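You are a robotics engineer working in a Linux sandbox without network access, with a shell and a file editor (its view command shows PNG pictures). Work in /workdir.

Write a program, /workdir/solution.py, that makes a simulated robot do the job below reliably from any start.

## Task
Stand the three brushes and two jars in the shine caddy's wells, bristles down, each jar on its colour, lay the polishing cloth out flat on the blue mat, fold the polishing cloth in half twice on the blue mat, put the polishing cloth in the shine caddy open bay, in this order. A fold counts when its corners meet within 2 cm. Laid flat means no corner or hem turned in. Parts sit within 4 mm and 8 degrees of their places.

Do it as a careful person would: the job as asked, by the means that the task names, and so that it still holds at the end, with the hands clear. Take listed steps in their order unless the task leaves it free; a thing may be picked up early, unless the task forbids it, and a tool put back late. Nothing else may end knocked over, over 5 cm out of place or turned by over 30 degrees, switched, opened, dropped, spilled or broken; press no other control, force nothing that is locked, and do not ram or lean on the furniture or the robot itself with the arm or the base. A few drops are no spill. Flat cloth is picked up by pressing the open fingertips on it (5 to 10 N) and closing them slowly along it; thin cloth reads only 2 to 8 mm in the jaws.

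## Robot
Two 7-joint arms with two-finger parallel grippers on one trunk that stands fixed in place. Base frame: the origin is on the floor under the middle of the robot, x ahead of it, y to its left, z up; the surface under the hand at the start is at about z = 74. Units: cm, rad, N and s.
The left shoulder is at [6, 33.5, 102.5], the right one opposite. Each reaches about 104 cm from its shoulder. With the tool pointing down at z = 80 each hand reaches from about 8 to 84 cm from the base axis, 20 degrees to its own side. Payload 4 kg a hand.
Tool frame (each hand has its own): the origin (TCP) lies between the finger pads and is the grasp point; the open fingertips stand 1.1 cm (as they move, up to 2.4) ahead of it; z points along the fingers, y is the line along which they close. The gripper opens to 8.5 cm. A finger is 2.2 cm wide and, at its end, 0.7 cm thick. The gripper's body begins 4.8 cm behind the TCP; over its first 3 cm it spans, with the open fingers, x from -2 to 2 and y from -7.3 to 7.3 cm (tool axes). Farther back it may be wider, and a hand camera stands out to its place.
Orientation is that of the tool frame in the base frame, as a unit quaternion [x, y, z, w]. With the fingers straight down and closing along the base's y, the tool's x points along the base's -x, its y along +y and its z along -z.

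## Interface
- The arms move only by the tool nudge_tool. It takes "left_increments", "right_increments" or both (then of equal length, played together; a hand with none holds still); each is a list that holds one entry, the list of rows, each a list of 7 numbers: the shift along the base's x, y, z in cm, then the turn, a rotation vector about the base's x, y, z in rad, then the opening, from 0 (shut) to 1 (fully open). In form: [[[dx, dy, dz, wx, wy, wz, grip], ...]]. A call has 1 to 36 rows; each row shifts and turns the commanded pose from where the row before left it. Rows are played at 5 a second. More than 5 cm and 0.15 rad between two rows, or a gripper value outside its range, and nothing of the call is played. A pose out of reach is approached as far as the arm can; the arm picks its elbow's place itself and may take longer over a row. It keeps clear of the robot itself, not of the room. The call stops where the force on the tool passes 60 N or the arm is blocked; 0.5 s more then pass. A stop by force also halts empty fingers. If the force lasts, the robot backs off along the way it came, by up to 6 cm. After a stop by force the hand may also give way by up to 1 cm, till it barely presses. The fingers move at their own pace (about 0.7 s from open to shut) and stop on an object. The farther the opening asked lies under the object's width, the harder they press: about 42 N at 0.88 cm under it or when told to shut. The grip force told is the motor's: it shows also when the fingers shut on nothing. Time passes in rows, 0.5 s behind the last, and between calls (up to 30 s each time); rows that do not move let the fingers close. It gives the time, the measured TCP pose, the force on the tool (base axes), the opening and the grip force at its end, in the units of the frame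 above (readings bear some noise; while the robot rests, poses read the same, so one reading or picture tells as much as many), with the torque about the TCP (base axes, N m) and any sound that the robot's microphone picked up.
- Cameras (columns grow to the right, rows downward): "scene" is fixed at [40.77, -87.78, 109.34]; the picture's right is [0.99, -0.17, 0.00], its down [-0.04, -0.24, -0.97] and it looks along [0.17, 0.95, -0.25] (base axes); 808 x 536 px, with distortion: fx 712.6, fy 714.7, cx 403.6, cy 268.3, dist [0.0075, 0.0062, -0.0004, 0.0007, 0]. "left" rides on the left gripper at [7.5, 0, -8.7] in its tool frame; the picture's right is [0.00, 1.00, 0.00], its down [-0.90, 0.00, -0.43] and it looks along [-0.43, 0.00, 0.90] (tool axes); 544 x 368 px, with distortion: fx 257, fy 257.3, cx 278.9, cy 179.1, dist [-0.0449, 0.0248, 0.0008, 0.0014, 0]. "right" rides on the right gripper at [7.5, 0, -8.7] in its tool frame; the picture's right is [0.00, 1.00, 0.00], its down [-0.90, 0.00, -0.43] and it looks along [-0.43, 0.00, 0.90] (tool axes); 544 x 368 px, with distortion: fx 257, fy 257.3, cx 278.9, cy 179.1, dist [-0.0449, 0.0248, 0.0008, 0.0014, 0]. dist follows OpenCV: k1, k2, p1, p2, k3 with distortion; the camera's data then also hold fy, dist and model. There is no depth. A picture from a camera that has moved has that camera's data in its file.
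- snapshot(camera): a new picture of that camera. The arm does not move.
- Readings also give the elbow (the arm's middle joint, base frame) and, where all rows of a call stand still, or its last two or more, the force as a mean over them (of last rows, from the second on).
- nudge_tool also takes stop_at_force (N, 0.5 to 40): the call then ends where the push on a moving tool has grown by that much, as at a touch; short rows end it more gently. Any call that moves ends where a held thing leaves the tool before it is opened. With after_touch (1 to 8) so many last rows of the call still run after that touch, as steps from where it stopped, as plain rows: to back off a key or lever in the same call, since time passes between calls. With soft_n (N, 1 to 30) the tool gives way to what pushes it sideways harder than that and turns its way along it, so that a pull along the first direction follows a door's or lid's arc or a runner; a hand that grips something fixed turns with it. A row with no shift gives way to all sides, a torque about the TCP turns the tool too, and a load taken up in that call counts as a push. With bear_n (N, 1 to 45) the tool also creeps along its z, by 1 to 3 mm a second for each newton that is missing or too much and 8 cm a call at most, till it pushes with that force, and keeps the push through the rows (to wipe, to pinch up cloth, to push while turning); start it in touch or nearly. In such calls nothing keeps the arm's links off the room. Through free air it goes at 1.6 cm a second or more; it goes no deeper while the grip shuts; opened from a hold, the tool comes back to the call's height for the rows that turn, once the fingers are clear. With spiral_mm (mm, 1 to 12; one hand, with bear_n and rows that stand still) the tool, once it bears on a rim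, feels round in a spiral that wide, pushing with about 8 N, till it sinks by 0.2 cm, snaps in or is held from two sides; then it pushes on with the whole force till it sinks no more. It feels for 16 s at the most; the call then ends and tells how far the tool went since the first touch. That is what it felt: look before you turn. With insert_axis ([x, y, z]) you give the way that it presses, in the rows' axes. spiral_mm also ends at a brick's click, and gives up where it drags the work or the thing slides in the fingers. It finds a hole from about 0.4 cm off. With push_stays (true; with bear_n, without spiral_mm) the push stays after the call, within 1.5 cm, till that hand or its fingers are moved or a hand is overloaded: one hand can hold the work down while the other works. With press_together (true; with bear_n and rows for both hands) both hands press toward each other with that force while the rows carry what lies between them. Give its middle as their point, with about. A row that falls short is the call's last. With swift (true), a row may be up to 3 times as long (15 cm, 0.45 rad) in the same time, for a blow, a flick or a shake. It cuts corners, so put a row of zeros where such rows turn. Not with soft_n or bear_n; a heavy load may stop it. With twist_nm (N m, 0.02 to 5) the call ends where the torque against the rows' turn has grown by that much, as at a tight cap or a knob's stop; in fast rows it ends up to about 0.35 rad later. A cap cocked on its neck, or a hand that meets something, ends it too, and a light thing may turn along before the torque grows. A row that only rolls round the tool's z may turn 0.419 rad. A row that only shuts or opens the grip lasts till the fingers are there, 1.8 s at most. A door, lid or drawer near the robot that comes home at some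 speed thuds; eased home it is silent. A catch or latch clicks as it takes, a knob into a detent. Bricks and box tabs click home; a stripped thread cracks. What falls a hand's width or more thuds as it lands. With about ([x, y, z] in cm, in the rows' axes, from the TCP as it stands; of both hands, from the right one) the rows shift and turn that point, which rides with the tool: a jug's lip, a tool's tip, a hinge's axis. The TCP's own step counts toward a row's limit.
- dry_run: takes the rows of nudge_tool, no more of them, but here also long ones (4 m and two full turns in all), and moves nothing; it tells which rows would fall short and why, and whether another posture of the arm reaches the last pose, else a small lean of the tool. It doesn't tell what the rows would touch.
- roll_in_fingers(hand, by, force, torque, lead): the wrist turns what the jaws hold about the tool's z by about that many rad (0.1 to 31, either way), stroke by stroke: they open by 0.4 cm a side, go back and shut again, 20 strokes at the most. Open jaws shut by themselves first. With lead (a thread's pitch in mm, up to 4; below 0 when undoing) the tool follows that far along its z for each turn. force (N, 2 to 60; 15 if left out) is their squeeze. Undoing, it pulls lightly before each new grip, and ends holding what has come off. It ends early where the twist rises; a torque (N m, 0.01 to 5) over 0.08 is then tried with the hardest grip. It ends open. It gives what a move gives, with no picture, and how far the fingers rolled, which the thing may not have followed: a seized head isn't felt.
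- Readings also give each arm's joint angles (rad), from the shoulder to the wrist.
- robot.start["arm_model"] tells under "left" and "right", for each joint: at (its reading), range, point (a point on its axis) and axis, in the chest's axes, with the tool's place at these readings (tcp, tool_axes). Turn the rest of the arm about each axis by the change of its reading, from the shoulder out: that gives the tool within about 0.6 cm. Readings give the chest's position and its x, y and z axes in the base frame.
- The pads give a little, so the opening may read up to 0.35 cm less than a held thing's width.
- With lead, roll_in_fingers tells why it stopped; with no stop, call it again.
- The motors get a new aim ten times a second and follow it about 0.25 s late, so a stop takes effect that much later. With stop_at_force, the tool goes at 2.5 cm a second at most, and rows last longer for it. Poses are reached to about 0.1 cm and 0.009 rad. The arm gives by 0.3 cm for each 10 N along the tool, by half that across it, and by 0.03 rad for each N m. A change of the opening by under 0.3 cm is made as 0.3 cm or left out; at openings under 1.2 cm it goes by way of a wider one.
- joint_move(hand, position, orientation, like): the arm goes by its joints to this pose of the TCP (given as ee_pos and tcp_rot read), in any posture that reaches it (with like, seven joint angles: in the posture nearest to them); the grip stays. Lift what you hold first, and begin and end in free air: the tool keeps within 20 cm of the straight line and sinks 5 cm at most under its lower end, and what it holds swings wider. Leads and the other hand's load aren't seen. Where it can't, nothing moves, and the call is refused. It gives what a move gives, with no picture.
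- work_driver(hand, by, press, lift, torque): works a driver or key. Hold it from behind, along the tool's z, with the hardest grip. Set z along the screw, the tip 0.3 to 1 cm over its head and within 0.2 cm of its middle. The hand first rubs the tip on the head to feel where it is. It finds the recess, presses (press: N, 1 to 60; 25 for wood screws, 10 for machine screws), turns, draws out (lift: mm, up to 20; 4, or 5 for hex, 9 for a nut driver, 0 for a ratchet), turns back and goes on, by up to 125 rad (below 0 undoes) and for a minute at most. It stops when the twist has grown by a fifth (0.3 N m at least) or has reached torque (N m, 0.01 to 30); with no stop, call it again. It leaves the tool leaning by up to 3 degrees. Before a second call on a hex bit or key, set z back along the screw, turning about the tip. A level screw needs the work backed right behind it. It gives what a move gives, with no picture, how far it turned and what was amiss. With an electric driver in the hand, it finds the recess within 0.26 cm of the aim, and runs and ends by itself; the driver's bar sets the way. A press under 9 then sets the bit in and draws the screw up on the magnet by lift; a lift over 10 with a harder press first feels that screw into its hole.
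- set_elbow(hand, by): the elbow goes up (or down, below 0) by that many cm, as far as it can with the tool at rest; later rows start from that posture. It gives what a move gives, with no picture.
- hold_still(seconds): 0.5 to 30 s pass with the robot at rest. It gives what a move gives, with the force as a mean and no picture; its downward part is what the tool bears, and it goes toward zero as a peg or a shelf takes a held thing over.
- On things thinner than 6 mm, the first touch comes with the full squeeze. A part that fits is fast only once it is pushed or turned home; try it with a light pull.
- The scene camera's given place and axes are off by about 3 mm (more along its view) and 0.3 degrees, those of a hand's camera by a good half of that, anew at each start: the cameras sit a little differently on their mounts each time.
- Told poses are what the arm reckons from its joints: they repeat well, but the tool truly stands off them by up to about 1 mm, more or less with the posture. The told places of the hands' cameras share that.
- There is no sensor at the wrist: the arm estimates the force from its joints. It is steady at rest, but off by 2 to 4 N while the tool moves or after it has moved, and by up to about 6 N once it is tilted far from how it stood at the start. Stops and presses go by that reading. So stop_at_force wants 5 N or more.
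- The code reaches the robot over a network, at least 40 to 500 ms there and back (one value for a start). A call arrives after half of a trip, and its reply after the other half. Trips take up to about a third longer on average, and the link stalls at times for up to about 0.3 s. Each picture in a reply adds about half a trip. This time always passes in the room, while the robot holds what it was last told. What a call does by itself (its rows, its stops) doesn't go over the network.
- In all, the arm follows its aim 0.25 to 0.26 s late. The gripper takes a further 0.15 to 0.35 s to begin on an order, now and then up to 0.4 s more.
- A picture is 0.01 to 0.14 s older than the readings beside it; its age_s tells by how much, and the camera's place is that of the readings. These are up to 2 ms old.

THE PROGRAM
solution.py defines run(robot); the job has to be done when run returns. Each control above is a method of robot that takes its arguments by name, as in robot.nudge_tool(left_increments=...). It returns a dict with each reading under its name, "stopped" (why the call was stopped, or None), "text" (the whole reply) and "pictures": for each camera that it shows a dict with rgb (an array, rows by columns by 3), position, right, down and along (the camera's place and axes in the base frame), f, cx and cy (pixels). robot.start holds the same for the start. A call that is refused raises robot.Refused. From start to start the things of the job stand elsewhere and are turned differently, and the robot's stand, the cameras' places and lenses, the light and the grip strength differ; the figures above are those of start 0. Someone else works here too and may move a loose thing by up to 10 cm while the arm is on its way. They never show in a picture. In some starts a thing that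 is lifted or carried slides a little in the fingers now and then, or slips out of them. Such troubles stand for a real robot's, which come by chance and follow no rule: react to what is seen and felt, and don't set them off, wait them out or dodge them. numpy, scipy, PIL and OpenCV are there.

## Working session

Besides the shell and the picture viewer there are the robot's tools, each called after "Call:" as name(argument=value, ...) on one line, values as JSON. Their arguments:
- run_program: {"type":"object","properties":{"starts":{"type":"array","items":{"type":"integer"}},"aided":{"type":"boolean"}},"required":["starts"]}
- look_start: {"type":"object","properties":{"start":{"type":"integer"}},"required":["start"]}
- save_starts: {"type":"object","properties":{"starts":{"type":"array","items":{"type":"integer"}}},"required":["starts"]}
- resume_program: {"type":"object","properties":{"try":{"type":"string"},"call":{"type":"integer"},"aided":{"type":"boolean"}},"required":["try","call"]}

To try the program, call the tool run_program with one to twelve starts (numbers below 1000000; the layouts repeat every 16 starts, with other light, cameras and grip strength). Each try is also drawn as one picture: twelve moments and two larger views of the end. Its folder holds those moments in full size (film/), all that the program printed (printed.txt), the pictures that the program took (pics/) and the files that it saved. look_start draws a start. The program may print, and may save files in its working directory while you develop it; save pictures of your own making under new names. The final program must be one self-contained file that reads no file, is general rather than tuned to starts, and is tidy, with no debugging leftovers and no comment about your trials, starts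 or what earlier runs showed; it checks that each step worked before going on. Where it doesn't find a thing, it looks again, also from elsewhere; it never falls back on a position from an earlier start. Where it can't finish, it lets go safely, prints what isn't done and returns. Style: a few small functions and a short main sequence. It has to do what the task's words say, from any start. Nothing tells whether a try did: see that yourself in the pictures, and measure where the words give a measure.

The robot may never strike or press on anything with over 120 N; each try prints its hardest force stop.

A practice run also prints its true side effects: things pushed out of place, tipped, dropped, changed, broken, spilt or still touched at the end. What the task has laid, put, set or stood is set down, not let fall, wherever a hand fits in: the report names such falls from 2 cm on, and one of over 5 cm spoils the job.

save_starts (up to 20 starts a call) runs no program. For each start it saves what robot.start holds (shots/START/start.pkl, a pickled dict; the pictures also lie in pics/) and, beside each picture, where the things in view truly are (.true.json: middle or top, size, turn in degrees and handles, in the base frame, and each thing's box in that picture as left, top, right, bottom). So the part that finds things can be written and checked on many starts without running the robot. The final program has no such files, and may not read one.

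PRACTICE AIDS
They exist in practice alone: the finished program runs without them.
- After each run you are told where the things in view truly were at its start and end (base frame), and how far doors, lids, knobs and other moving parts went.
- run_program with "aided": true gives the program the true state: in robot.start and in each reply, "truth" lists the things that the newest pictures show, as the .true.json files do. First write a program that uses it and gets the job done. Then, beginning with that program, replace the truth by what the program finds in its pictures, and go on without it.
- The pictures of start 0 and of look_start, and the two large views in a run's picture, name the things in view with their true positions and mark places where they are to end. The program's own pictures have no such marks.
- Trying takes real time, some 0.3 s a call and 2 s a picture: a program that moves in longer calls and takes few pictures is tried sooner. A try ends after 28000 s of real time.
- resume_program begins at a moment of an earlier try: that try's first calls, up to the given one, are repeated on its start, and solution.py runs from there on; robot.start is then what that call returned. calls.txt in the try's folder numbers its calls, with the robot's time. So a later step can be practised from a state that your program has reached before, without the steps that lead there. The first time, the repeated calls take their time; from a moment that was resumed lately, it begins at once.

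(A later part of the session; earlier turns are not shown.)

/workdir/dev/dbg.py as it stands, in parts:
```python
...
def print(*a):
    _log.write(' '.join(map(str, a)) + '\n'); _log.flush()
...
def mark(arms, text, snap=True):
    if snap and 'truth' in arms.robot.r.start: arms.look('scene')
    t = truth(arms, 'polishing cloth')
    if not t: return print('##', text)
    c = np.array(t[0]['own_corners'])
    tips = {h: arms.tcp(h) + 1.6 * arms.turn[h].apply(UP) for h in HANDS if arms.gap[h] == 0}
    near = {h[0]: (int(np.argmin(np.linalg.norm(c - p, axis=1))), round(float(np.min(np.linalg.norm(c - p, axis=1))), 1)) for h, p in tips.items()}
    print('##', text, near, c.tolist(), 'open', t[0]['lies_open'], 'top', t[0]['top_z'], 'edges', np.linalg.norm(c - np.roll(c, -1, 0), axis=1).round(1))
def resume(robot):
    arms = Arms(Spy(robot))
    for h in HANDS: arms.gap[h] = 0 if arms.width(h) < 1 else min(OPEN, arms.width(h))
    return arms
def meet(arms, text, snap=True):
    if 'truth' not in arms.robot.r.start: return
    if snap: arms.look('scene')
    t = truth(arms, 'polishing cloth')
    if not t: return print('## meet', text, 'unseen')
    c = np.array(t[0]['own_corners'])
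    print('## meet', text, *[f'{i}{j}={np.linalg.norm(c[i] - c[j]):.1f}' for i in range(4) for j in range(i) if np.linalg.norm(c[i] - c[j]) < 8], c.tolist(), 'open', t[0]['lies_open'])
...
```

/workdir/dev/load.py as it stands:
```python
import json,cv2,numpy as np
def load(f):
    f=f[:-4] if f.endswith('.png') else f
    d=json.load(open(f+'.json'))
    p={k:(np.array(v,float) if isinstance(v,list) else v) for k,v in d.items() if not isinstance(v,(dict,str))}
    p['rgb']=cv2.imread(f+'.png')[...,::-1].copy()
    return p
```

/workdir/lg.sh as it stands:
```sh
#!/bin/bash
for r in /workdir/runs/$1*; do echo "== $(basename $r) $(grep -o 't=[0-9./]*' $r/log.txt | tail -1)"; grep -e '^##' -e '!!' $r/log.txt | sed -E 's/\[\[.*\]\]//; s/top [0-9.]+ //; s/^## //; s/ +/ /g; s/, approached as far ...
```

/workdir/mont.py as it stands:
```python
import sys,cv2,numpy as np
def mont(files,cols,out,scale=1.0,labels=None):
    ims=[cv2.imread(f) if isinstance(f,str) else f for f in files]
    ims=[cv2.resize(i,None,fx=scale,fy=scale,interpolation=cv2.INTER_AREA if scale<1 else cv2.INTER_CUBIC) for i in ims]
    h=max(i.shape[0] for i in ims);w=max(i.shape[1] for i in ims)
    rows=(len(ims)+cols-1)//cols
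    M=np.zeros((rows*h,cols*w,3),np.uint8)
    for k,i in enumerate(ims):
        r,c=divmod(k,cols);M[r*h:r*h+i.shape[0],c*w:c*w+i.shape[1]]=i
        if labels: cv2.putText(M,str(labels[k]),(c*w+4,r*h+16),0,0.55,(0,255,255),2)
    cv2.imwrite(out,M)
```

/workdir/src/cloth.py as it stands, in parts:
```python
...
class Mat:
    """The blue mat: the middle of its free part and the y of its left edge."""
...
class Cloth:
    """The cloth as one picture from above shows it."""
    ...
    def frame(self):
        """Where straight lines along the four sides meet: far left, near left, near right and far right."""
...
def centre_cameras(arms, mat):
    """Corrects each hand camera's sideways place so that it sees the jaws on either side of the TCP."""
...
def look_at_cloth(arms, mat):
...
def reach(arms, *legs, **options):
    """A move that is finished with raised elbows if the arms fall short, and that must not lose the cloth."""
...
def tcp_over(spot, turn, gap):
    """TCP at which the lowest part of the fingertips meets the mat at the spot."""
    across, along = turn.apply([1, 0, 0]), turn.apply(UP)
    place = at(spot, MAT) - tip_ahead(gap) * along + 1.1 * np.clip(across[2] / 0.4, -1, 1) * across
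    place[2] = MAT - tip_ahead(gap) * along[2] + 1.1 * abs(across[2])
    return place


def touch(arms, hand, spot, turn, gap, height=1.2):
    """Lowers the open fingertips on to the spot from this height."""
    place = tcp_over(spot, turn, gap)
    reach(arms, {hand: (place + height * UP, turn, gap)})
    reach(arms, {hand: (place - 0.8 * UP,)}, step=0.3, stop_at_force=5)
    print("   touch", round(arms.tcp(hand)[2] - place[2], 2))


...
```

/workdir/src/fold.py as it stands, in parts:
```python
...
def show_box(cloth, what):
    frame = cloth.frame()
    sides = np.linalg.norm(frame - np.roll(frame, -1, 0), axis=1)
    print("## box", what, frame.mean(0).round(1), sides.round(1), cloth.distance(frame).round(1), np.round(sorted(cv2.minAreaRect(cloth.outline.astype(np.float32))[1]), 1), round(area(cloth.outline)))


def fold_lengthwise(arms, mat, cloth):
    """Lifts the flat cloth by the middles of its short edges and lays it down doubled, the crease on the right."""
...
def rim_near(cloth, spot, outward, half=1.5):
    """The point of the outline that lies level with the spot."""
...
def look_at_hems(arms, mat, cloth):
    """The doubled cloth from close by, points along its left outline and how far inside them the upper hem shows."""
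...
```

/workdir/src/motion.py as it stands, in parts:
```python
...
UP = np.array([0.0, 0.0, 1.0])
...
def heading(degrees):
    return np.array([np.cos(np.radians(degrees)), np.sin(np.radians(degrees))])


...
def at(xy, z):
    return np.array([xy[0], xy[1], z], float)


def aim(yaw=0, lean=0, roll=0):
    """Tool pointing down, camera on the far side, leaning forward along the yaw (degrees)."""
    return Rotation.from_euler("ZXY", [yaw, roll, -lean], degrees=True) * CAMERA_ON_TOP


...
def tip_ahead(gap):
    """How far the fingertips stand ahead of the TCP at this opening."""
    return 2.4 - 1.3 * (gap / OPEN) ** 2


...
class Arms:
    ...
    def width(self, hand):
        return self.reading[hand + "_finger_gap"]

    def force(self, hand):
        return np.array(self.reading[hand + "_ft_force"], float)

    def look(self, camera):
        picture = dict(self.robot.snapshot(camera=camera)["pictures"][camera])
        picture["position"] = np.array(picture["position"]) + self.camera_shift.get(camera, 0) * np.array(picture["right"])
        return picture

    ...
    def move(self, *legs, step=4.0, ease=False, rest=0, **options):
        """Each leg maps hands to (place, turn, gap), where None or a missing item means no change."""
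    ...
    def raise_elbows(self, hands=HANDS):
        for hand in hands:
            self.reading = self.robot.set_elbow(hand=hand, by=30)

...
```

```bash
cd /workdir; sed -n 95,215p src/cloth.py
```

```text
def survey(arms, hand, spot, height=36):
    """A picture from above the spot with the fingers out of the way."""
    yaw = np.clip(bearing(spot - shoulder(hand)[:2]), -20, 20)
    reach(arms, {hand: (at(spot - 0.36 * height * heading(yaw), MAT + height), aim(yaw, 30), OPEN)})
    return arms.look(hand)


def find_mat(arms):
    for spot in ([70, 8], [66, 16], [66, -2]):
        plan = Plan(survey(arms, "left", np.array(spot, float)), MAT, (42, -35), (100, 50), 0.2)
        for outline in plan.outlines(blue(plan.rgb), 300):
            size = np.ptp(outline, axis=0)
            print("mat", outline.min(0), outline.max(0))
            if 33 < size[0] < 41 and 26 < size[1] < 41:
                side = outline[np.abs(outline[:, 1] - outline[:, 1].max()) < 3]
                right = max(outline[np.abs(outline[:, 0] - x) < 1][:, 1].min() for x in side[:, 0].min() + np.array([3, 8]))
                return Mat([(side[:, 0].min() + side[:, 0].max()) / 2, (side[:, 1].max() + right) / 2], side[:, 1].max())
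    raise Failed("the blue mat was not found")


def centre_cameras(arms, mat):
    """Corrects each hand camera's sideways place so that it sees the jaws on either side of the TCP."""
    reach(arms, {hand: (mat.above(-11, 9 * SIDE[hand], 14), aim(0, 25), 3) for hand in HANDS}, rest=1)
    across = np.arange(0.7, 2.3, 0.01)
    for hand in HANDS:
        picture, edges = arms.look(hand), []
        for side in (1, -1):
            grid = [[x, side * y, tip_ahead(3) - 0.1] for x in np.arange(-0.7, 0.8, 0.1) for y in across]
            shade = np.log(sample(picture, (arms.tcp(hand) + arms.turn[hand].apply(grid)).reshape(15, -1, 3)).max(2) + 12.0).mean(0)
            edges.append(side * across[5 + np.argmax(shade[:-10] - shade[10:])])
        print("## jaws", edges)
        arms.camera_shift[hand] -= np.mean(edges)


def look_at_cloth(arms, mat):
    if any(arms.twisted(hand) for hand in HANDS):
        arms.move({hand: (at(arms.place[hand][:2] + [0, 12 * SIDE[hand]], 102),) for hand in HANDS})
        for hand in filter(arms.twisted, HANDS):
            arms.untwist(hand, *park(hand, mat)[:2])
    reach(arms, {"right": park("right", mat)})
    return Cloth(survey(arms, "left", mat.middle), mat)


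# ---------------------------------------------------------------- handling the cloth

def reach(arms, *legs, **options):
    """A move that is finished with raised elbows if the arms fall short, and that must not lose the cloth."""
    if not arms.move(*legs, **options) and arms.fell_short():
        arms.raise_elbows()
        if not arms.move(legs[-1], **options) and arms.fell_short():
            raise Failed("the hands cannot get there")
    if any(arms.gap[hand] == 0 and not holds_cloth(arms, hand) for hand in HANDS):
        raise Failed("the cloth slipped out of the fingers")


def holds_cloth(arms, hand, least=0.05):
    return arms.gap[hand] == 0 and arms.width(hand) > least


def fingertips(arms, hand):
    return arms.tcp(hand) + tip_ahead(0) * arms.turn[hand].apply(UP)


def tips_at(point, turn):
    """The pose that puts the shut fingertips at the point."""
    return point - tip_ahead(0) * turn.apply(UP), turn


def tcp_over(spot, turn, gap):
    """TCP at which the lowest part of the fingertips meets the mat at the spot."""
    across, along = turn.apply([1, 0, 0]), turn.apply(UP)
    place = at(spot, MAT) - tip_ahead(gap) * along + 1.1 * np.clip(across[2] / 0.4, -1, 1) * across
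    place[2] = MAT - tip_ahead(gap) * along[2] + 1.1 * abs(across[2])
    return place


def touch(arms, hand, spot, turn, gap, height=1.2):
    """Lowers the open fingertips on to the spot from this height."""
    place = tcp_over(spot, turn, gap)
    reach(arms, {hand: (place + height * UP, turn, gap)})
    reach(arms, {hand: (place - 0.8 * UP,)}, step=0.3, stop_at_force=5)
    print("   touch", round(arms.tcp(hand)[2] - place[2], 2))


def pinch(arms, hand, spot, turn, gap=3.2, press=0.2, height=1.2, least=0.05):
    """Presses the open fingertips on the cloth and closes them along it; True if they hold enough of it."""
    touch(arms, hand, spot, turn, gap, height)
    arms.move({hand: (arms.place[hand] - press * UP,)}, {hand: (None, None, 0)}, rest=1)
    arms.move({hand: (arms.place[hand] + (0.5 + press) * UP,)})
    print("## w", hand[0], arms.width(hand))
    if not holds_cloth(arms, hand, least):
        arms.move({hand: (None, None, gap)}, {hand: (arms.place[hand] + 2 * UP,)})
    return holds_cloth(arms, hand)


def sweep(arms, hand, outward, gap):
    """Works the jaws to the opening with the inner fingertip at rest, so that the outer one slides along the cloth."""
    start, place, along = arms.gap[hand], arms.place[hand], arms.turn[hand].apply(UP)
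    gaps = np.linspace(max(start, 1.3), gap, int(abs(gap - start) / 0.5))
    arms.move(*[{hand: (place + at((each - start) / 2 * outward, 0) + (tip_ahead(start) - tip_ahead(each)) * along, None, each)}
                for each in gaps], rest=1)


def unpinch(arms, hand, outward):
    """Sets the pinched ridge down and draws it flat as the fingers open."""
    yaw, lean, _ = angles(arms.turn[hand])
    reach(arms, {hand: tips_at(fingertips(arms, hand), aim(yaw, lean))})
    arms.move({hand: (arms.place[hand] - 3.5 * UP,)}, step=0.4, stop_at_force=5)
    sweep(arms, hand, outward, 4.2)
    reach(arms, {hand: (arms.place[hand] + 4 * UP,)}, {hand: (arms.place[hand] + [-4, 10 * SIDE[hand], 14],)})


def let_go(arms, hands, gap=4.5):
    """Opens the fingers and draws them back, up and outwards."""
    arms.move({hand: (None, None, gap) for hand in hands}, rest=1)
    back = {hand: arms.place[hand] - 4 * arms.turn[hand].apply(UP) + UP for hand in hands}
    reach(arms, {hand: (back[hand],) for hand in hands}, {hand: (back[hand] + [-3, 5 * SIDE[hand], 10],) for hand in hands})


def pinch_turn(hand, spot, inward):
    """A turn of the tool that reaches the spot and closes about across the inward direction."""
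```

```bash
cd /workdir; python3 dev/lk2.py 063 'ironed|squared|f1|f2p' 6 300 5,6,8,13,10,4; cat dev/lk2.py; ls runs 2>/dev/null | tail -3; ls
```

```text
"""python3 dev/lk2.py run 'step regex' cols size [starts]: plan views of the looks that precede the matching STEP lines."""
exec(open('/workdir/dev/data.py').read())
exec(''.join(open('src/'+n+'.py').read() for n in 'motion vision shapes parts cloth'.split()))
import re
cols=int(sys.argv[3]); S=int(sys.argv[4]); only=sys.argv[5].split(',') if len(sys.argv)>5 else None
ims=[];names=[]
for R in sorted(glob.glob('runs/'+sys.argv[1]+'*')):
    s=R.split('start')[-1]
    if only and s not in only: continue
    steps=[l.split()[2] for l in open(R+'/log.txt') if l.startswith('## STEP')]+['']*9
    L=[x for x in looks(R[5:]) if x[0].split()[0].endswith('s'+s)]
    for (n,p,c,o,mat),st in zip(L,steps):
        if re.fullmatch(sys.argv[2],st):
            ims.append(plan_view(Cloth(p,Mat(*mat)),c,S)); names.append(n[3:]+f' {o} {st}')
mont(ims,cols,'v/a.png',1.0,names)
063_start6
063_start7
063_start8
crop.py
dev
lg.sh
mk.sh
mont.py
pics
pl.sh
r.sh
runs
shots
show.py
sl.sh
solution.py
src
start0
v
```

View /workdir/v/a.png

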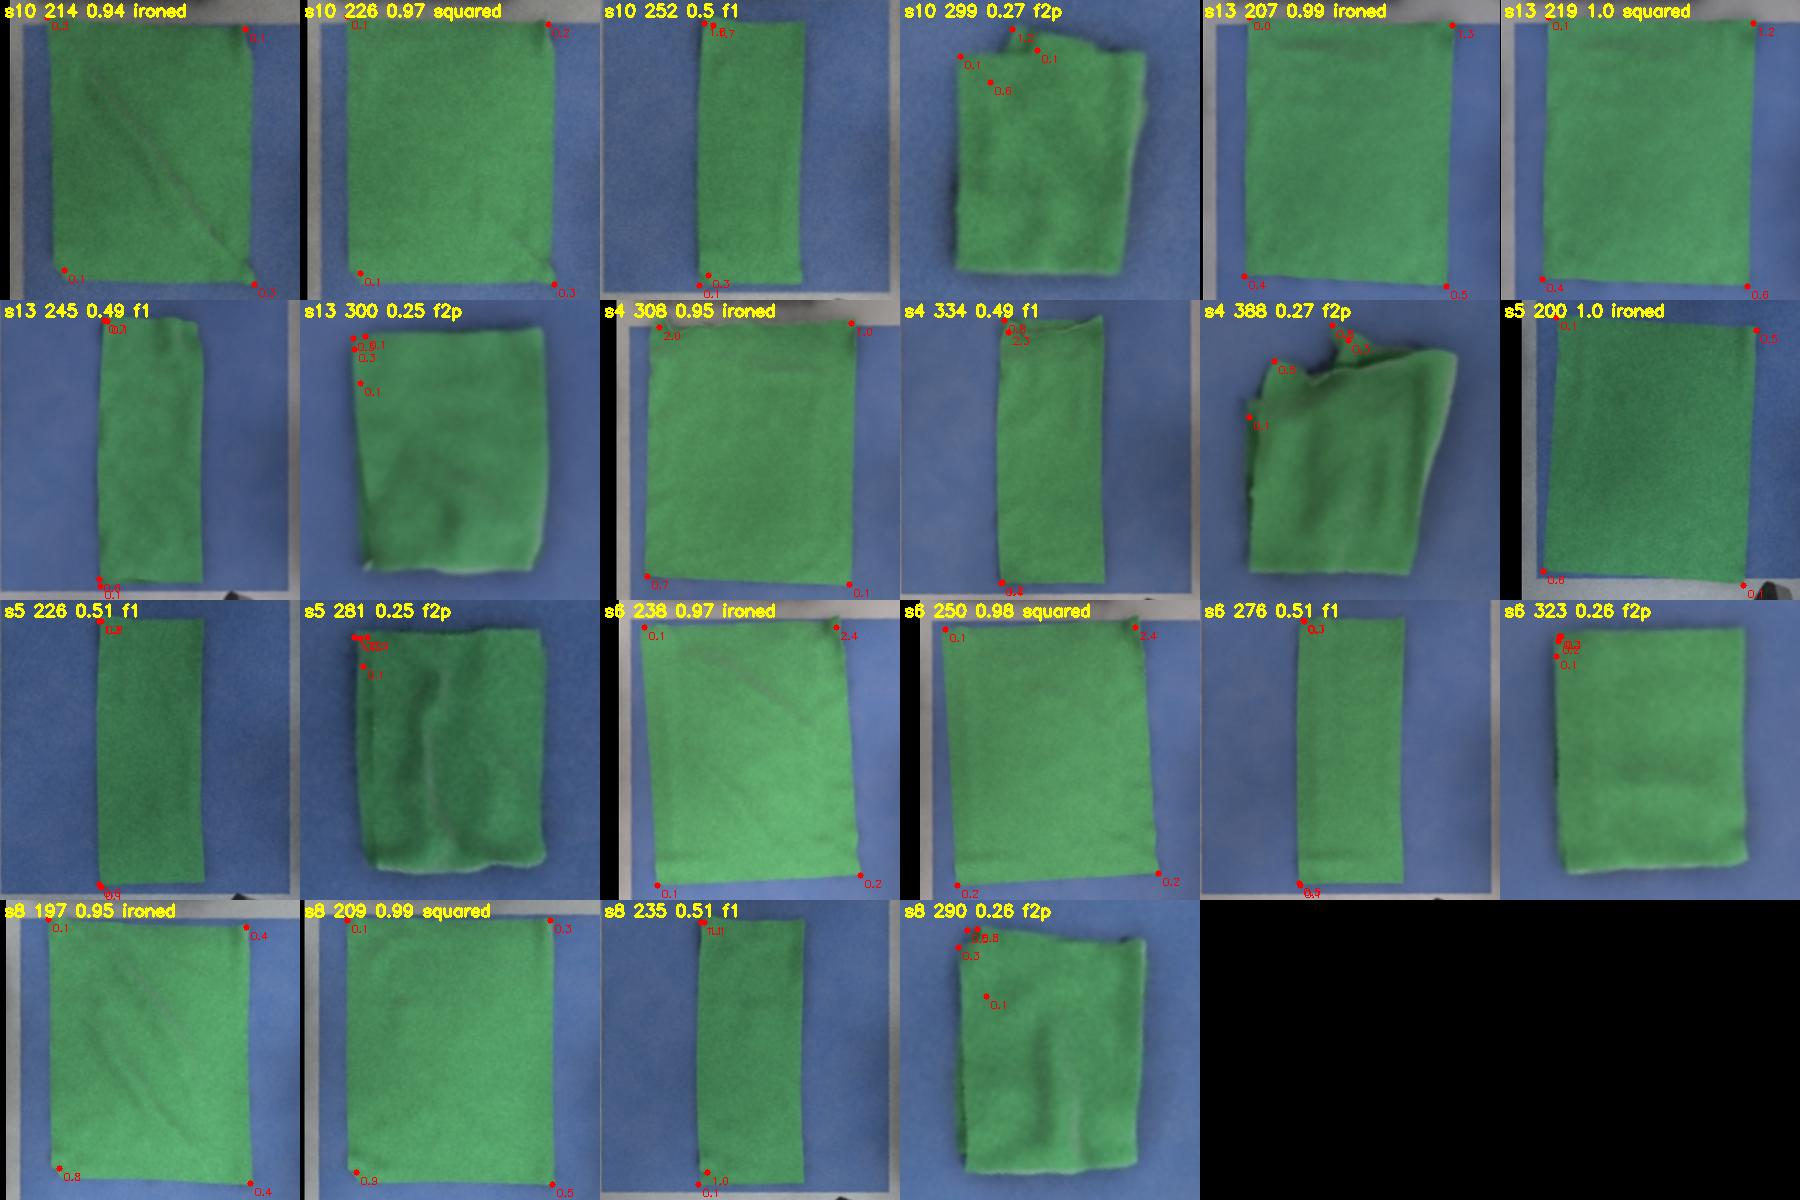

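```bash
cd /workdir; for s in 13 5 6 8; do echo == $s; grep -E '## meet (f1|took2|hang |f2 )' runs/063_start$s/log.txt | sed -E 's/[0-9]{2}=[0-9.]+ //g' | cut -c1-170; grep -A0 -B2 '## meet hang ' runs/063_start$s/log.txt | head -1 | cut -c1-260; done; cat dev/sel.py; cat dev/fold_v1.py | sed -n 1,200p | grep -n 'def \|"""'
```

```text
== 13
## meet f1 [[86.1, 12.8, 74.8], [53.9, 13.5, 74.7], [53.1, 13.3, 74.2], [85.9, 12.5, 74.2]] open 0.49
## meet took2 [[84.3, 13.1, 74.7], [55.3, 12.9, 74.6], [54.1, 12.9, 74.2], [84.4, 13.0, 74.2]] open 0.46
## meet hang [[76.3, 14.7, 79.0], [73.4, 14.3, 79.0], [73.7, 14.3, 77.2], [74.5, 13.7, 78.3]] open 0.09
## meet f2 [[72.1, 14.6, 74.6], [69.3, 14.4, 74.2], [71.6, 14.8, 74.4], [72.4, 14.0, 74.2]] open 0.25
[248] t=490.6/1193 l p=[73.01, 13.49, 95.38] a=[-90, 32, 25] f=[-1.3, 0.7, -1.6] gap=0.36 e=[35, 35, 133] q=[-0.1, 0.7, -0.2, 1.3, -0.6, 0.7, 2.0] r p=[72.91, 2.45, 95.35] a=[90, 32, -25] f=[0.1, -0.1, 2.3] gap=0.24 e=[41, -37, 125] q=[-0.1, 1.0, -1.0, 1.2, 0.
== 5
## meet f1 [[86.3, 8.5, 75.4], [53.7, 8.5, 74.7], [53.4, 8.3, 74.2], [86.2, 8.3, 74.7]] open 0.51
## meet took2 [[84.4, 7.9, 75.4], [56.0, 8.1, 74.8], [55.3, 8.2, 74.4], [84.5, 8.0, 74.8]] open 0.44
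## meet hang [[76.4, 8.3, 79.2], [74.1, 7.7, 78.7], [74.7, 8.6, 78.0], [76.2, 9.0, 78.4]] open 0.09
## meet f2 [[72.6, 7.9, 74.9], [70.8, 8.5, 74.2], [72.6, 8.6, 74.2], [72.5, 8.8, 75.5]] open 0.26
[231] t=437.2/1173 l p=[73.24, 8.41, 95.42] a=[-90, 32, 25] f=[0.9, -1.1, -0.9] gap=0.32 e=[35, 34, 133] q=[-0.0, 0.8, -0.3, 1.3, -0.5, 0.7, 1.9] r p=[73.14, -2.55, 95.43] a=[90, 32, -25] f=[-1.3, -0.1, -0.8] gap=0.2 e=[40, -40, 127] q=[-0.2, 1.0, -0.9, 1.2, 0
== 6
## meet f1 [[53.5, 8.8, 74.2], [86.2, 8.3, 74.2], [86.3, 8.4, 74.4], [53.8, 8.9, 74.6]] open 0.51
## meet took2 [[55.2, 9.3, 74.2], [85.0, 8.4, 74.2], [84.9, 8.3, 74.4], [55.7, 9.3, 74.7]] open 0.46
## meet hang [[73.3, 9.3, 77.8], [74.0, 8.1, 78.0], [75.3, 7.7, 78.8], [73.3, 9.0, 78.6]] open 0.08
## meet f2 [[72.4, 9.2, 74.3], [72.5, 8.3, 74.3], [72.4, 8.3, 74.6], [71.4, 9.3, 74.2]] open 0.26
[272] t=544.1/1287 l p=[73.15, 8.78, 95.49] a=[-90, 32, 25] f=[0.9, -2.1, -2.1] gap=0.4 e=[35, 34, 133] q=[-0.0, 0.8, -0.3, 1.3, -0.5, 0.7, 1.9] r p=[73.08, -2.63, 95.42] a=[91, 32, -25] f=[-1.2, 2.4, 1.1] gap=0.2 e=[40, -40, 126] q=[-0.2, 1.0, -1.0, 1.2, 0.5,
== 8
## meet f1 [[86.0, 8.2, 75.2], [54.7, 7.4, 75.1], [53.3, 8.5, 74.2], [86.0, 7.8, 75.2]] open 0.51
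## meet took2 [[84.4, 7.7, 75.4], [56.7, 6.9, 75.2], [54.3, 8.4, 74.3], [84.7, 7.6, 75.3]] open 0.45
## meet hang [[77.3, 8.5, 80.6], [71.6, 6.9, 79.9], [72.3, 8.1, 77.3], [77.5, 7.3, 78.8]] open 0.11
## meet f2 [[72.2, 7.9, 74.6], [68.7, 6.1, 74.2], [73.3, 7.5, 74.6], [73.4, 6.7, 75.2]] open 0.26
[242] t=389.5/896 l p=[72.99, 8.19, 95.46] a=[-90, 32, 25] f=[1.0, -2.5, 0.1] gap=0.24 e=[35, 34, 133] q=[0.0, 0.8, -0.3, 1.3, -0.5, 0.7, 1.9] r p=[72.95, -2.84, 95.42] a=[90, 32, -25] f=[0.7, 0.0, 0.8] gap=0.2 e=[40, -40, 127] q=[-0.2, 1.0, -0.9, 1.2, 0.5, 0.
"""python3 dev/sel.py run 'regex of marks' [cols] : montage of the pictures taken at the matching marks (scene) or just before (hand)."""
import sys,glob,os,re,cv2,numpy as np
sys.path[:0]=['.','dev']
exec(open('src/motion.py').read()+open('src/vision.py').read())
from load import *; from mont import *
ims=[];names=[]
cols=int(sys.argv[3]) if len(sys.argv)>3 else 5
per=int(sys.argv[4]) if len(sys.argv)>4 else cols
S=int(sys.argv[5]) if len(sys.argv)>5 else 280
for R in sorted(glob.glob('runs/'+sys.argv[1]+'*')):
    snaps=[];n0=len(ims)
    files=sorted([x for x in glob.glob(R+'/pics/*.png') if '000_' not in x],key=lambda x:int(os.path.basename(x).split('_')[0]))
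    for l in open(R+'/log.txt'):
        m=re.match(r'\[(\d+)\] snap (\w+)',l)
        if m: snaps.append(m.group(2))
        if l.startswith('##') and re.search(sys.argv[2],l) and len(ims)-n0<per:
            k=len(snaps)-1
            if re.search('look|trailed|hand',l):
                while snaps[k]=='scene': k-=1
            f=files[k+len(files)-sum(1 for x in open(R+'/log.txt') if '] snap ' in x)]
            p=load(f); m=green(p['rgb']).astype(np.uint8); m=cv2.morphologyEx(m,cv2.MORPH_OPEN,np.ones((5,5),np.uint8))
            n,lab,st,c=cv2.connectedComponentsWithStats(m)
            if n<2: continue
            x,y,w,h,_=st[1+np.argmax(st[1:,4])]; s=int(max(w,h)*1.15)+20
            ims.append(cv2.resize(cv2.getRectSubPix(p['rgb'],(s,s),(x+w/2,y+h/2))[...,::-1],(S,S),interpolation=cv2.INTER_CUBIC))
            names.append('s'+R.split('start')[-1]+' '+os.path.basename(f)[:3]+' '+l[3:].split('{')[0][:14])
    while (len(ims)-n0)%cols: ims.append(np.zeros((S,S,3),np.uint8)); names.append('')
mont(ims,cols,'v/a.png',1.0,names)
5:def show_box(cloth, what):
11:def fold_across(arms, mat, cloth):
12:    """Lifts the flat cloth by the middles of its long edges and lays it down doubled, the crease on the far side."""
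25:    def at_mat(ahead, height, tilt):
35:def end_turns(tilt):
36:    """The left hand at the near end of a line on the cloth, the right hand at its far end."""
40:def near_hem(arms, mat, spot, floor=0.0):
41:    """The point of the cloth's near outline beside the spot, seen from close by."""
51:def bare_lower_layer(arms, hem):
52:    """Pushes the upper layer back from the hem, so that a pinch there catches the lower one as well."""
59:def take_line(arms, mat, near, far, gap):
60:    """Pinches the doubled cloth at its near hems and its far crease; the pose of both hands by y, height and tilt."""
72:def let_go_of_line(arms):
78:def fold_along(arms, mat, cloth):
79:    """Lifts the doubled cloth by its middle line and lays it down in four, the new crease on the right."""
94:def put_away(arms, mat, cloth, caddy):
95:    """Lifts the folded cloth by its second crease and draws it into the bay, corners first."""
```

```bash
cd /workdir; python3 dev/sel.py 063 'meet (took2|hang |hang1)' 9 3 200; sed -n 38,112p dev/fold_v1.py
```

```text
def near_hem(arms, mat, spot, floor=0.0):
    """The point of the cloth's near outline beside the spot, seen from close by."""
    turn = end_turns(0)["left"]
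    reach(arms, {"left": (tcp_over(spot, turn, 6) + [-4, 0, 4], turn, 7)})
    rim = Cloth(arms.look("left"), mat).rims
    rim = rim[(np.abs(rim[:, 1] - spot[1]) < 1.2) & (np.abs(rim[:, 0] - spot[0]) < 3)]
    if not len(rim):
        raise Failed("the cloth's hem is not where it was")
    return np.array([np.median(rim[:, 0]), spot[1]])


def bare_lower_layer(arms, hem):
    """Pushes the upper layer back from the hem, so that a pinch there catches the lower one as well."""
    touch(arms, "left", hem + [1.6, 0], end_turns(0)["left"], 3.2)
    place = arms.place["left"]
    reach(arms, {"left": (place + [2, 0, 0],)}, step=0.4, rest=1)
    reach(arms, {"left": (place + [2, 0, 2],)})


def take_line(arms, mat, near, far, gap):
    """Pinches the doubled cloth at its near hems and its far crease; the pose of both hands by y, height and tilt."""
    turns = end_turns(0)
    if not pinch(arms, "left", near, turns["left"], gap, 0.2):
        raise Failed("the hems could not be pinched")
    over = tcp_over(far, turns["right"], gap)
    reach(arms, {"right": (over + [0, -12, 12], turns["right"], gap)}, {"right": (over + 5 * UP,)})
    if not any(pinch(arms, "right", far, turns["right"], gap, press) for press in (0.25, 0.4)):
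        raise Failed("the crease could not be pinched")
    held = {hand: fingertips(arms, hand) for hand in HANDS}
    return lambda y, height, tilt, ahead=0: {hand: tips_at(at([held[hand][0] + ahead, y], held[hand][2] + height - 0.6), end_turns(tilt)[hand]) for hand in HANDS}


def let_go_of_line(arms):
    arms.move({hand: (None, None, 2) for hand in HANDS}, rest=1)
    reach(arms, {hand: (arms.place[hand] + [0, -1, 4],) for hand in HANDS},
          {"left": (arms.place["left"] + [-4, 6, 10],), "right": (arms.place["right"] + [0, -12, 14],)})


def fold_along(arms, mat, cloth):
    """Lifts the doubled cloth by its middle line and lays it down in four, the new crease on the right."""
    far_left, near_left, near_right, far_right = cloth.frame()
    hem = near_hem(arms, mat, (near_left + near_right) / 2 + [0, 0.3])
    arms.raise_elbows()
    bare_lower_layer(arms, hem)
    hem = near_hem(arms, mat, hem)
    pose = take_line(arms, mat, hem + [0.3, 0], (far_left + far_right) / 2 + [-1.6, 0.3], 3.2)
    y = mat.middle[1]
    reach(arms, pose(y, 14, 15), step=2)
    reach(arms, pose(y + 8, 14, 18), ease=True, rest=5, step=1.5)
    meet(arms, "hang2")
    reach(arms, pose(y + 7, 11.5, 20), pose(y + 3, 9.8, 20), pose(y - 2.5, 5, 22), pose(y - 6.5, 2.3, 22), pose(y - 8.5, 1.3, 22), step=1.5)
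    let_go_of_line(arms)


def put_away(arms, mat, cloth, caddy):
    """Lifts the folded cloth by its second crease and draws it into the bay, corners first."""
    far_left, near_left, near_right, far_right = cloth.frame()
    hem = near_hem(arms, mat, near_right + [0, 2.0])
    arms.raise_elbows()
    pose = take_line(arms, mat, hem + [0.3, 0], far_right + [-1.6, 2.0], 2.8)
    y = hem[1]
    reach(arms, pose(y + 5, 7, 0), pose(y + 8, 15.5, 0), step=2)
    y = mat.middle[1] - 6
    reach(arms, pose(y + 12, 15.5, 0), ease=True, rest=4, step=1.5)
    meet(arms, "hang3")
    reach(arms, pose(y + 11, 12, 0), pose(y + 5, 6, 0), pose(y + 1, 2.5, 0), pose(y - 0.5, 1.6, 0), step=1.5)
    let_go_of_line(arms)
```

View /workdir/v/a.png

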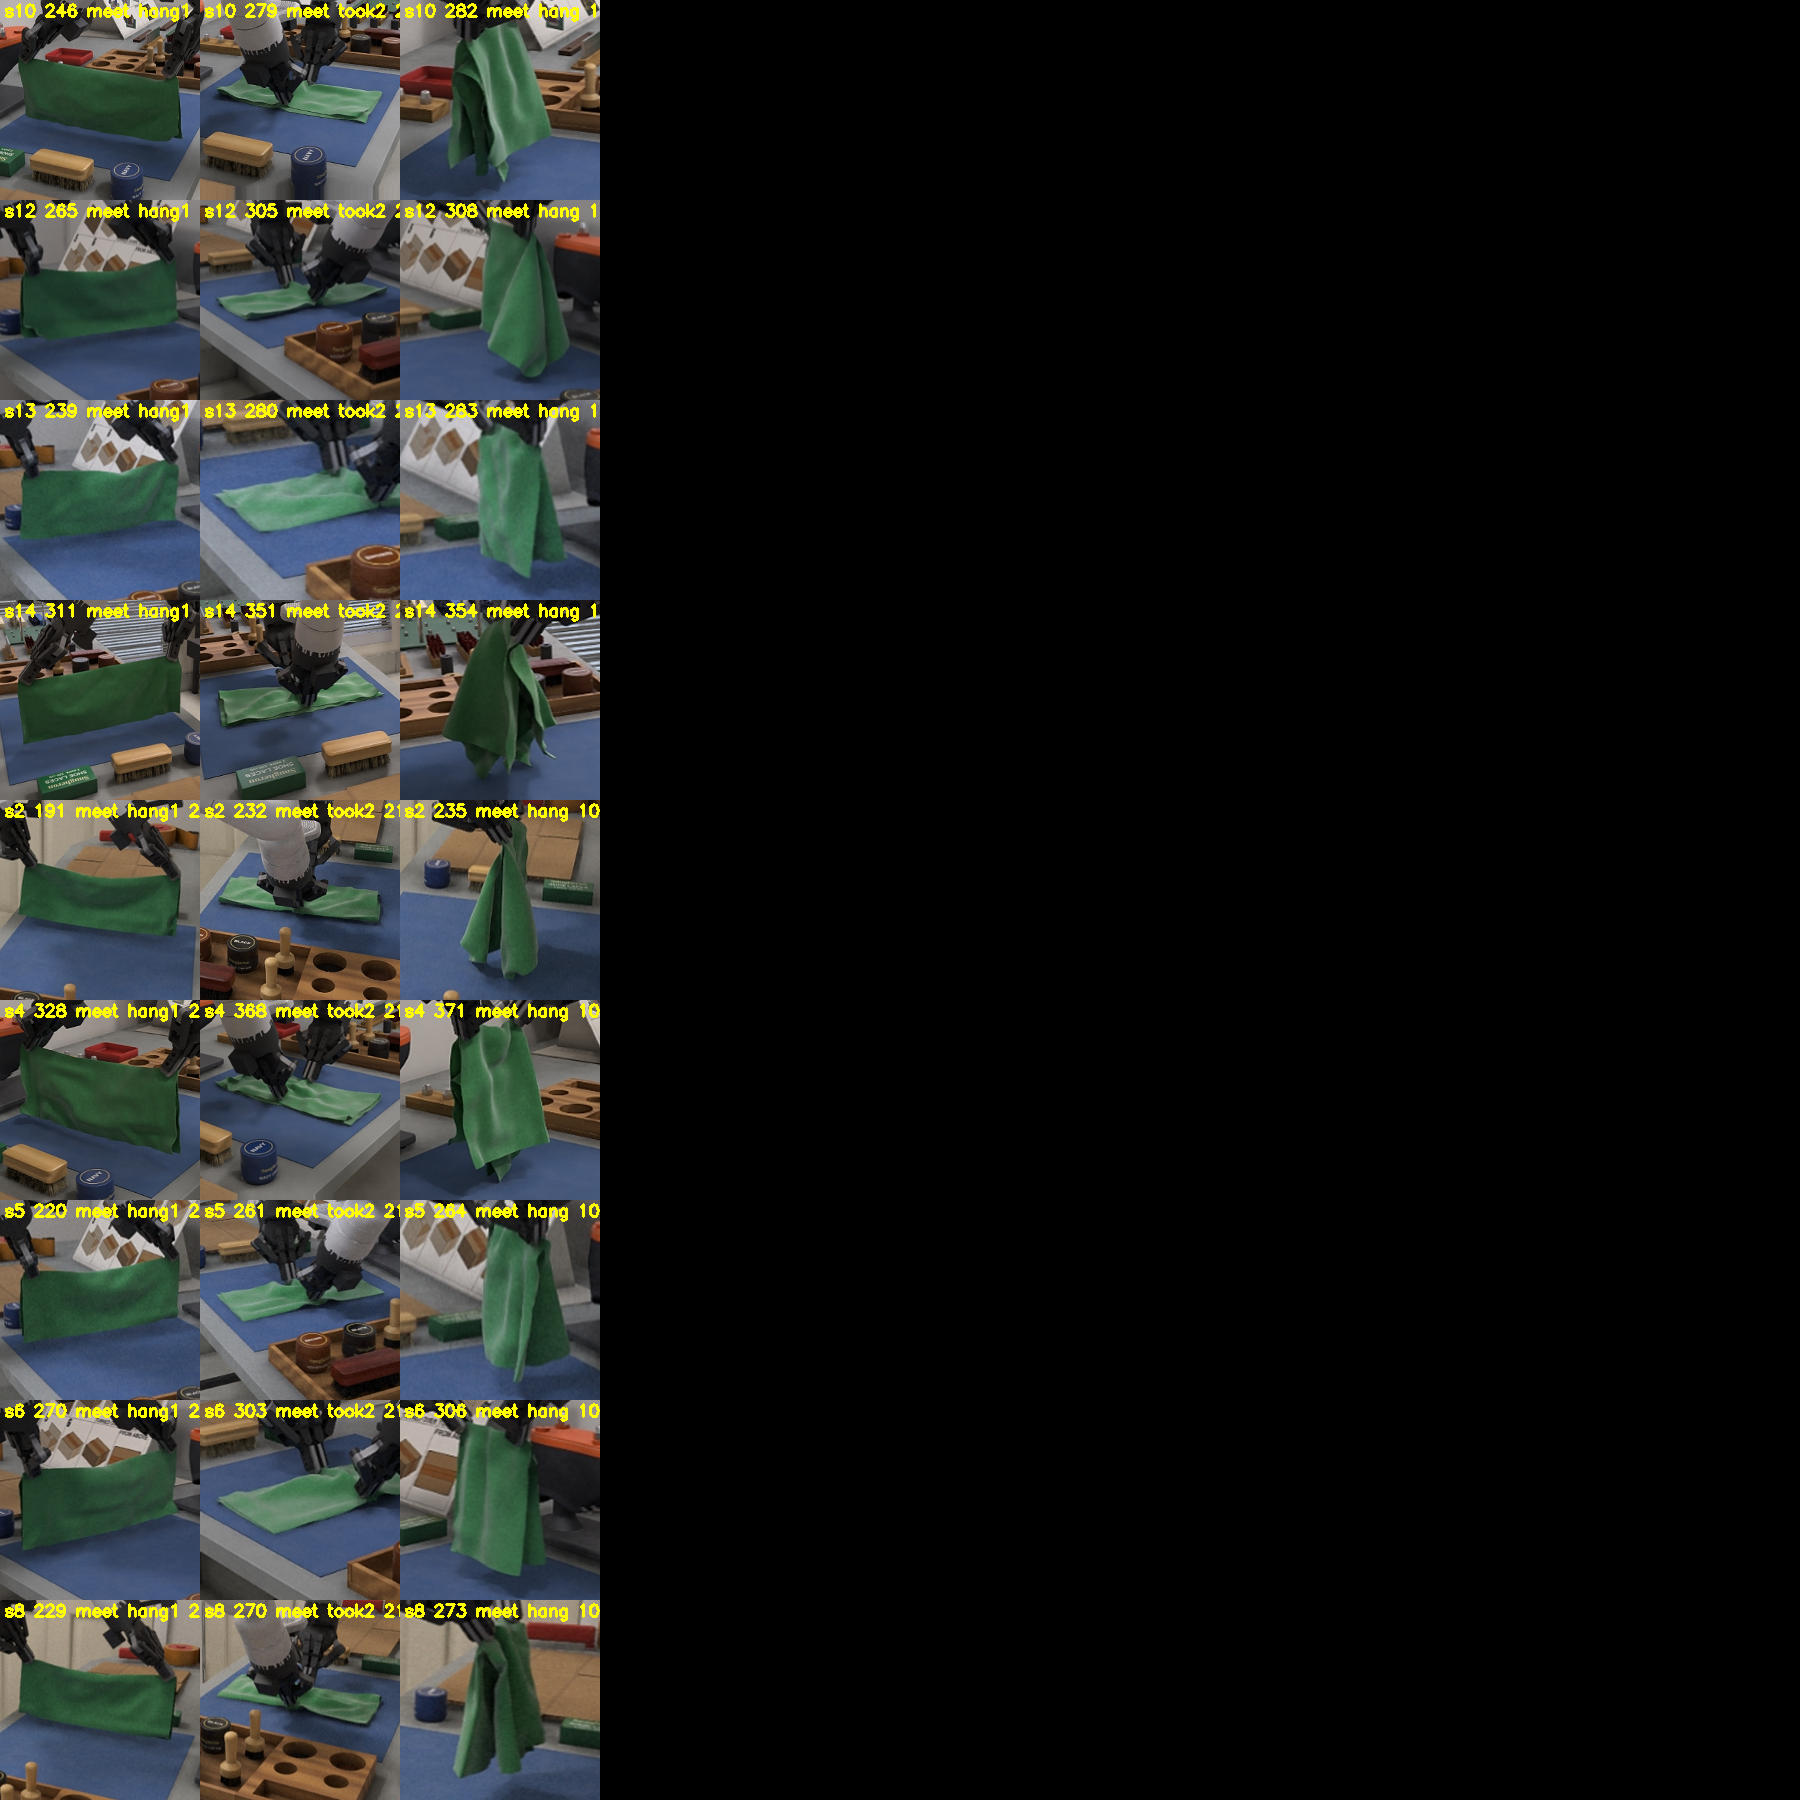

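```bash
cd /workdir; cat dev/e27.py dev/m.py; cat r.sh mk.sh; cat dev/pm.py; ls runs | tail -20 | tr '\n' ' '
```

```text
def see(arms, mat, name):
    cloth = look_at_cloth(arms, mat); mark(arms, 'look'); print('## STEP', name); meet(arms, name, False); show_box(cloth, name)
    return cloth
def tips(arms, name):
    print('## tips', name, *[fingertips(arms, h).round(1) for h in HANDS]); meet(arms, name)
def turn_over(arms, mat, turns, corners, targets, back, length, shift, tab=1.5, short=None):
    """corners: where the held corners lay; targets: opposite corners."""
    side = heading(bearing(back) + 90)
    inset = {h: (fingertips(arms, h)[:2] - corners[h]) @ side * side for h in HANDS}
    radius = length / 2 - tab
    def pose(degrees, share=1.0, up=0.0):
        c, s = heading(degrees)
        return {h: tips_at(at(targets[h] + inset[h] + (length / 2 + share * radius * c) * back, MAT + share * radius * s + up), turns(degrees)[h]) for h in HANDS}
    targets = {h: targets[h] + shift for h in HANDS}
    reach(arms, {h: (arms.place[h] + 3 * UP,) for h in HANDS}, step=1.5)
    def drag(up):
        return {h: tips_at(at(targets[h] + inset[h] + (length - tab - 0.11 * up) * back, MAT + up), turns(0)[h]) for h in HANDS}
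    reach(arms, drag(4.0), step=1.2, rest=1)
    tips(arms, 'dragged')
    reach(arms, *[pose(d, 0.97) for d in (45, 65, 85, 105, 125)], step=1.5, rest=2)
    for h in HANDS:
        way = unit(-back - unit(inset[h]))
        tip = Cloth(arms.look(h), mat).tip_along(way, targets[h])
        print('## target', h, targets[h].round(1), tip.round(1))
        targets[h] = tip + short[h] * back
    tips(arms, 'over')
    reach(arms, pose(145, 0.97, 0.3), pose(165, 1, 0.3), pose(180, 1, 1.4), step=1.0, rest=1)
    tips(arms, 'landed'); arms.look('left'); arms.look('right')
    arms.move({h: (None, None, 2.4) for h in HANDS}, rest=1)
    tips(arms, 'opened')
    reach(arms, {h: (arms.place[h] - at(2.5 * back, 0),) for h in HANDS}, {h: (arms.place[h] - at(3 * back, -4),) for h in HANDS}, step=1)
    reach(arms, {h: (arms.place[h] + [-4, 12 * SIDE[h], 10],) for h in HANDS})
def run(robot):
    arms = resume(robot)
    mat = Mat(*MATS)
    print('## mat', mat.middle, mat.left)
    centre_cameras(arms, mat)
    cloth = see(arms, mat, 'start')
    fl, nl, nr, fr = cloth.frame()
    ends = {'left': cloth.corner(1, 1), 'right': cloth.corner(-1, 1)}
    arms.raise_elbows()
    reach(arms, {"left": park("left", mat)})
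    take_hem_end(arms, "right", mat, cloth, ends)
    reach(arms, {"right": tips_at(fingertips(arms, "right") + [0, 0, 1], aim(0, 25, 25))})
    take_hem_end(arms, "left", mat, cloth, ends)
    tips(arms, 'took')
    back = unit(fl + nl - fr - nr)
    turn_over(arms, mat, lambda d: {'left': aim(0, 40, max(0, d - 125) * 0.3), 'right': aim(0, 25, 25 + max(0, d - 125) * 0.3)}, {'left': fl, 'right': nl}, {'left': fr, 'right': nr}, back, 25.7, 5 * back, short={'left': 0, 'right': 0.7})
    cloth = see(arms, mat, 'f1')
    fl, nl, nr, fr = cloth.frame()
    paths = [[corner + unit(np.sign(cloth.frame().mean(0) - corner)) * [1.3, depth] for depth in (4.5, 2.8, 1.4)] for corner in (fr, nr)]
    pat(arms, {'left': paths[0]}, MAT + 0.1)
    pat(arms, {'left': paths[1]}, MAT + 0.1)
    cloth = see(arms, mat, 'f1p')
MATS = ([70.8, 3.0], 21.0)
#!/bin/bash
cd /workdir; R=$(ls -d runs/* | tail -1); echo $R; grep -v '^\[.*snap' $R/log.txt | grep -e '^##' -e '!!' ${2:+-e "$2"} | grep -v "as far as the arm can: row 1'" | sed -E 's/^## meet (\[[^]]*\]).*/   meet \1/; s/ top [0-9.]+//; s/, approached as far as the arm can//' | tr -d "'" | cut -c1-200 | tail -${1:-30}
#!/bin/bash
cd /workdir; cat src/motion.py src/vision.py src/shapes.py src/parts.py src/cloth.py $(ls src/fold.py 2>/dev/null) dev/dbg.py "$@" > solution.py; python3 -c "import solution" ; rm -f log.txt; date
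"""python3 dev/pm.py RUNDIR first count cols [x0 y0 w]: montage of a run's pictures; scene pictures cropped."""
import sys,glob,cv2,os
sys.path[:0]=['.','dev']
from mont import *
R=glob.glob('runs/'+sys.argv[1]+'*')[0]
fs=sorted([f for f in glob.glob(R+'/pics/*.png') if '000_' not in f],key=lambda x:int(os.path.basename(x).split('_')[0]))
a,n,cols=map(int,sys.argv[2:5]); x0,y0,w=map(int,sys.argv[5:8]) if len(sys.argv)>5 else (330,230,300)
fs=fs[a:][:n]
ims=[]
for f in fs:
    im=cv2.imread(f)
    if 'scene' in f: im=im[y0:y0+w*368//544,x0:x0+w]
    ims.append(cv2.resize(im,(480,325),interpolation=cv2.INTER_CUBIC))
mont(ims,cols,'v/a.png',1.0,[os.path.basename(f) for f in fs])
061_start3 061_start4 061_start5 061_start6 061_start7 061_start8 061_start9 062_start11 063_start10 063_start11 063_start12 063_start13 063_start14 063_start2 063_start3 063_start4 063_start5 063_start6 063_start7 063_start8 
```

```bash
cd /workdir; cat > dev/e28.py <<'EOF'
def see(arms, mat, name):
    cloth = look_at_cloth(arms, mat); mark(arms, 'look'); print('## STEP', name); meet(arms, name, False); show_box(cloth, name)
    return cloth
def scoop(arms, hand, edge, inward, turn, gap, press, start=0.4):
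    spot = edge + (gap / 2 - start) * inward
    touch(arms, hand, spot, turn, gap, 2)
    place, along = arms.place[hand] - press * UP, turn.apply(UP)
    legs = [{hand: (place + at((gap - g) / 2 * inward, 0) + (tip_ahead(gap) - tip_ahead(g)) * along, None, g)} for g in np.linspace(gap, 1.4, int((gap - 1.4) / 0.4) + 1)]
    arms.move(*legs, rest=1)
    print('## half', arms.force(hand), arms.width(hand))
    arms.move({hand: (arms.place[hand] + at(0.5 * inward, 0), None, 0)}, rest=2)
    arms.move({hand: (arms.place[hand] + (0.6 + press) * UP,)})
    print("## w", hand[0], arms.width(hand))
def run(robot):
    arms = resume(robot)
    mat = Mat(*MATS)
    centre_cameras(arms, mat)
    cloth = see(arms, mat, 'start')
    fold_lengthwise(arms, mat, cloth)
    cloth = see(arms, mat, 'f1')
    look_at_hems(arms, mat, cloth)
    for x, roll, press, lean in ((57, 2, 0.5, 0), (62, 4, 0.3, 0), (67, 6, 0.3, 0), (72, 4, 0.3, 15), (77, 6, 0.3, 25), (82, 9, 0.3, 35)):
        turn = aim(0, lean, -roll)
        spot = np.array([x, cloth.frame()[:2, 1].mean()])
        arms.raise_elbows(['left'])
        reach(arms, {'left': (tcp_over(spot, turn, 6) + 5 * UP - 3 * turn.apply(UP), turn, 6)})
        edge = rim_near(Cloth(arms.look('left'), mat), spot, heading(90))
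        print('## trial', x, roll, press, lean, edge)
        scoop(arms, 'left', edge, heading(-90), turn, 3.0, press)
        back = arms.place['left']
        arms.move({'left': (back + [0, -1.5, 3],)}, step=1)
        print('## hand lifted'); arms.look('left')
        arms.move({'left': (back + [0, 1, 0],)}, step=1)
        arms.move({'left': (None, None, 3.5)}, rest=1)
        arms.move({'left': (back + [0, 1, 6],)})
    see(arms, mat, 'end')
MATS = ([70.8, 3.0], 21.0)
EOF
./mk.sh dev/e28.py
```

```text
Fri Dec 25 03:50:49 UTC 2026
```

Call:
resume_program(try="061_start11", call=81, aided=true)

```text
start 11: the program ran to its end; ended at 296 s after 116 calls; force stops 0; side effects: none; picture: runs/064_start11/film.png
truly, at the start (base frame, cm): black cream jar middle [65.2, -23.6, 76.9], turned 0.0 degrees; brown cream jar middle [57.4, -23.6, 76.9], turned 0.0 degrees; dauber brush middle [71.8, -23.3, 78.7], turned -90.0 degrees; dauber brush middle [71.8, -31.3, 78.7], turned -90.0 degrees; shine brush middle [61.2, -31.3, 76.8], turned 0.0 degrees; polishing cloth middle [78.1, -6.7, 76.0], its own corners [[73.6, 1.4, 74.2], [69.3, -7.6, 74.5], [84.9, -9.7, 74.2], [84.1, 0.9, 74.3]], 24% lying open; blue mat top [70.8, 3.0, 74.1], turned -90.0 degrees; shine caddy open bay top [64.3, -27.3, 74.8], turned 0.0 degrees; navy cream jar middle [57.3, 26.3, 76.1], turned -90.0 degrees; thumb nut middle [55.8, -41.2, 74.7], turned -90.0 degrees; suede brush middle [68.3, 26.3, 76.0], turned -2.0 degrees; spacer middle [55.8, -46.8, 75.7], turned -90.0 degrees; thumb nut middle [62.0, -41.2, 74.7], turned -90.0 degrees; spacer middle [62.0, -46.8, 75.7], turned -90.0 degrees; sole brush middle [56.3, -56.5, 76.0], turned -88.0 degrees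; thumb nut middle [68.2, -41.2, 74.7], turned -90.0 degrees
truly, at the end (base frame, cm): black cream jar middle [65.2, -23.6, 76.9], turned 0.0 degrees; brown cream jar middle [57.4, -23.6, 76.9], turned 0.0 degrees; dauber brush middle [71.8, -23.3, 78.7], turned -90.0 degrees; dauber brush middle [71.8, -31.3, 78.7], turned -90.0 degrees; shine brush middle [61.2, -31.3, 76.8], turned 0.0 degrees; polishing cloth middle [68.8, 3.5, 74.6], its own corners [[83.1, 9.6, 74.4], [54.7, 10.6, 74.4], [54.6, 10.4, 74.7], [82.8, 9.6, 74.2]], 46% lying open; blue mat top [70.8, 3.0, 74.1], turned -90.0 degrees; shine caddy open bay top [64.3, -27.3, 74.8], turned 0.0 degrees; thumb nut middle [55.8, -41.2, 74.7], turned -90.0 degrees; thumb nut middle [62.0, -41.2, 74.7], turned -90.0 degrees; spacer middle [55.8, -46.8, 75.7], turned -90.0 degrees; spacer middle [62.0, -46.8, 75.7], turned -90.0 degrees; thumb nut middle [68.2, -41.2, 74.7], turned -90.0 degrees; shine caddy middle [71.0, -27.3, 75.4], turned 0.0 degrees; spacer middle [68.2, -46.8, 75.7], turned -90.0 degrees; navy cream jar middle [57.3, 26.3, 76.1], turned -90.0 degrees
truly, parts that move: brown carton right bottom flap turns from 90 (shut) to 0 (open) degrees: -0 at the start, -0 to -0 on the way, -0 at the end; brown carton right wall turns from 90 (shut) to 0 (open) degrees: 2 at the start, 2 to 2 on the way, 2 at the end; brown carton back bottom flap turns from 90 (shut) to 0 (open) degrees: 0 at the start, 0 to 0 on the way, 0 at the end; brown carton back wall turns from 90 (shut) to 0 (open) degrees: 178 at the start, 178 to 178 on the way, 178 at the end; brown carton right top flap turns from 90 (shut) to 0 (open) degrees: -0 at the start, -0 to -0 on the way, -0 at the end; brown carton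 back top flap turns from 90 (shut) to 0 (open) degrees: 0 at the start, 0 to 0 on the way, 0 at the end
```

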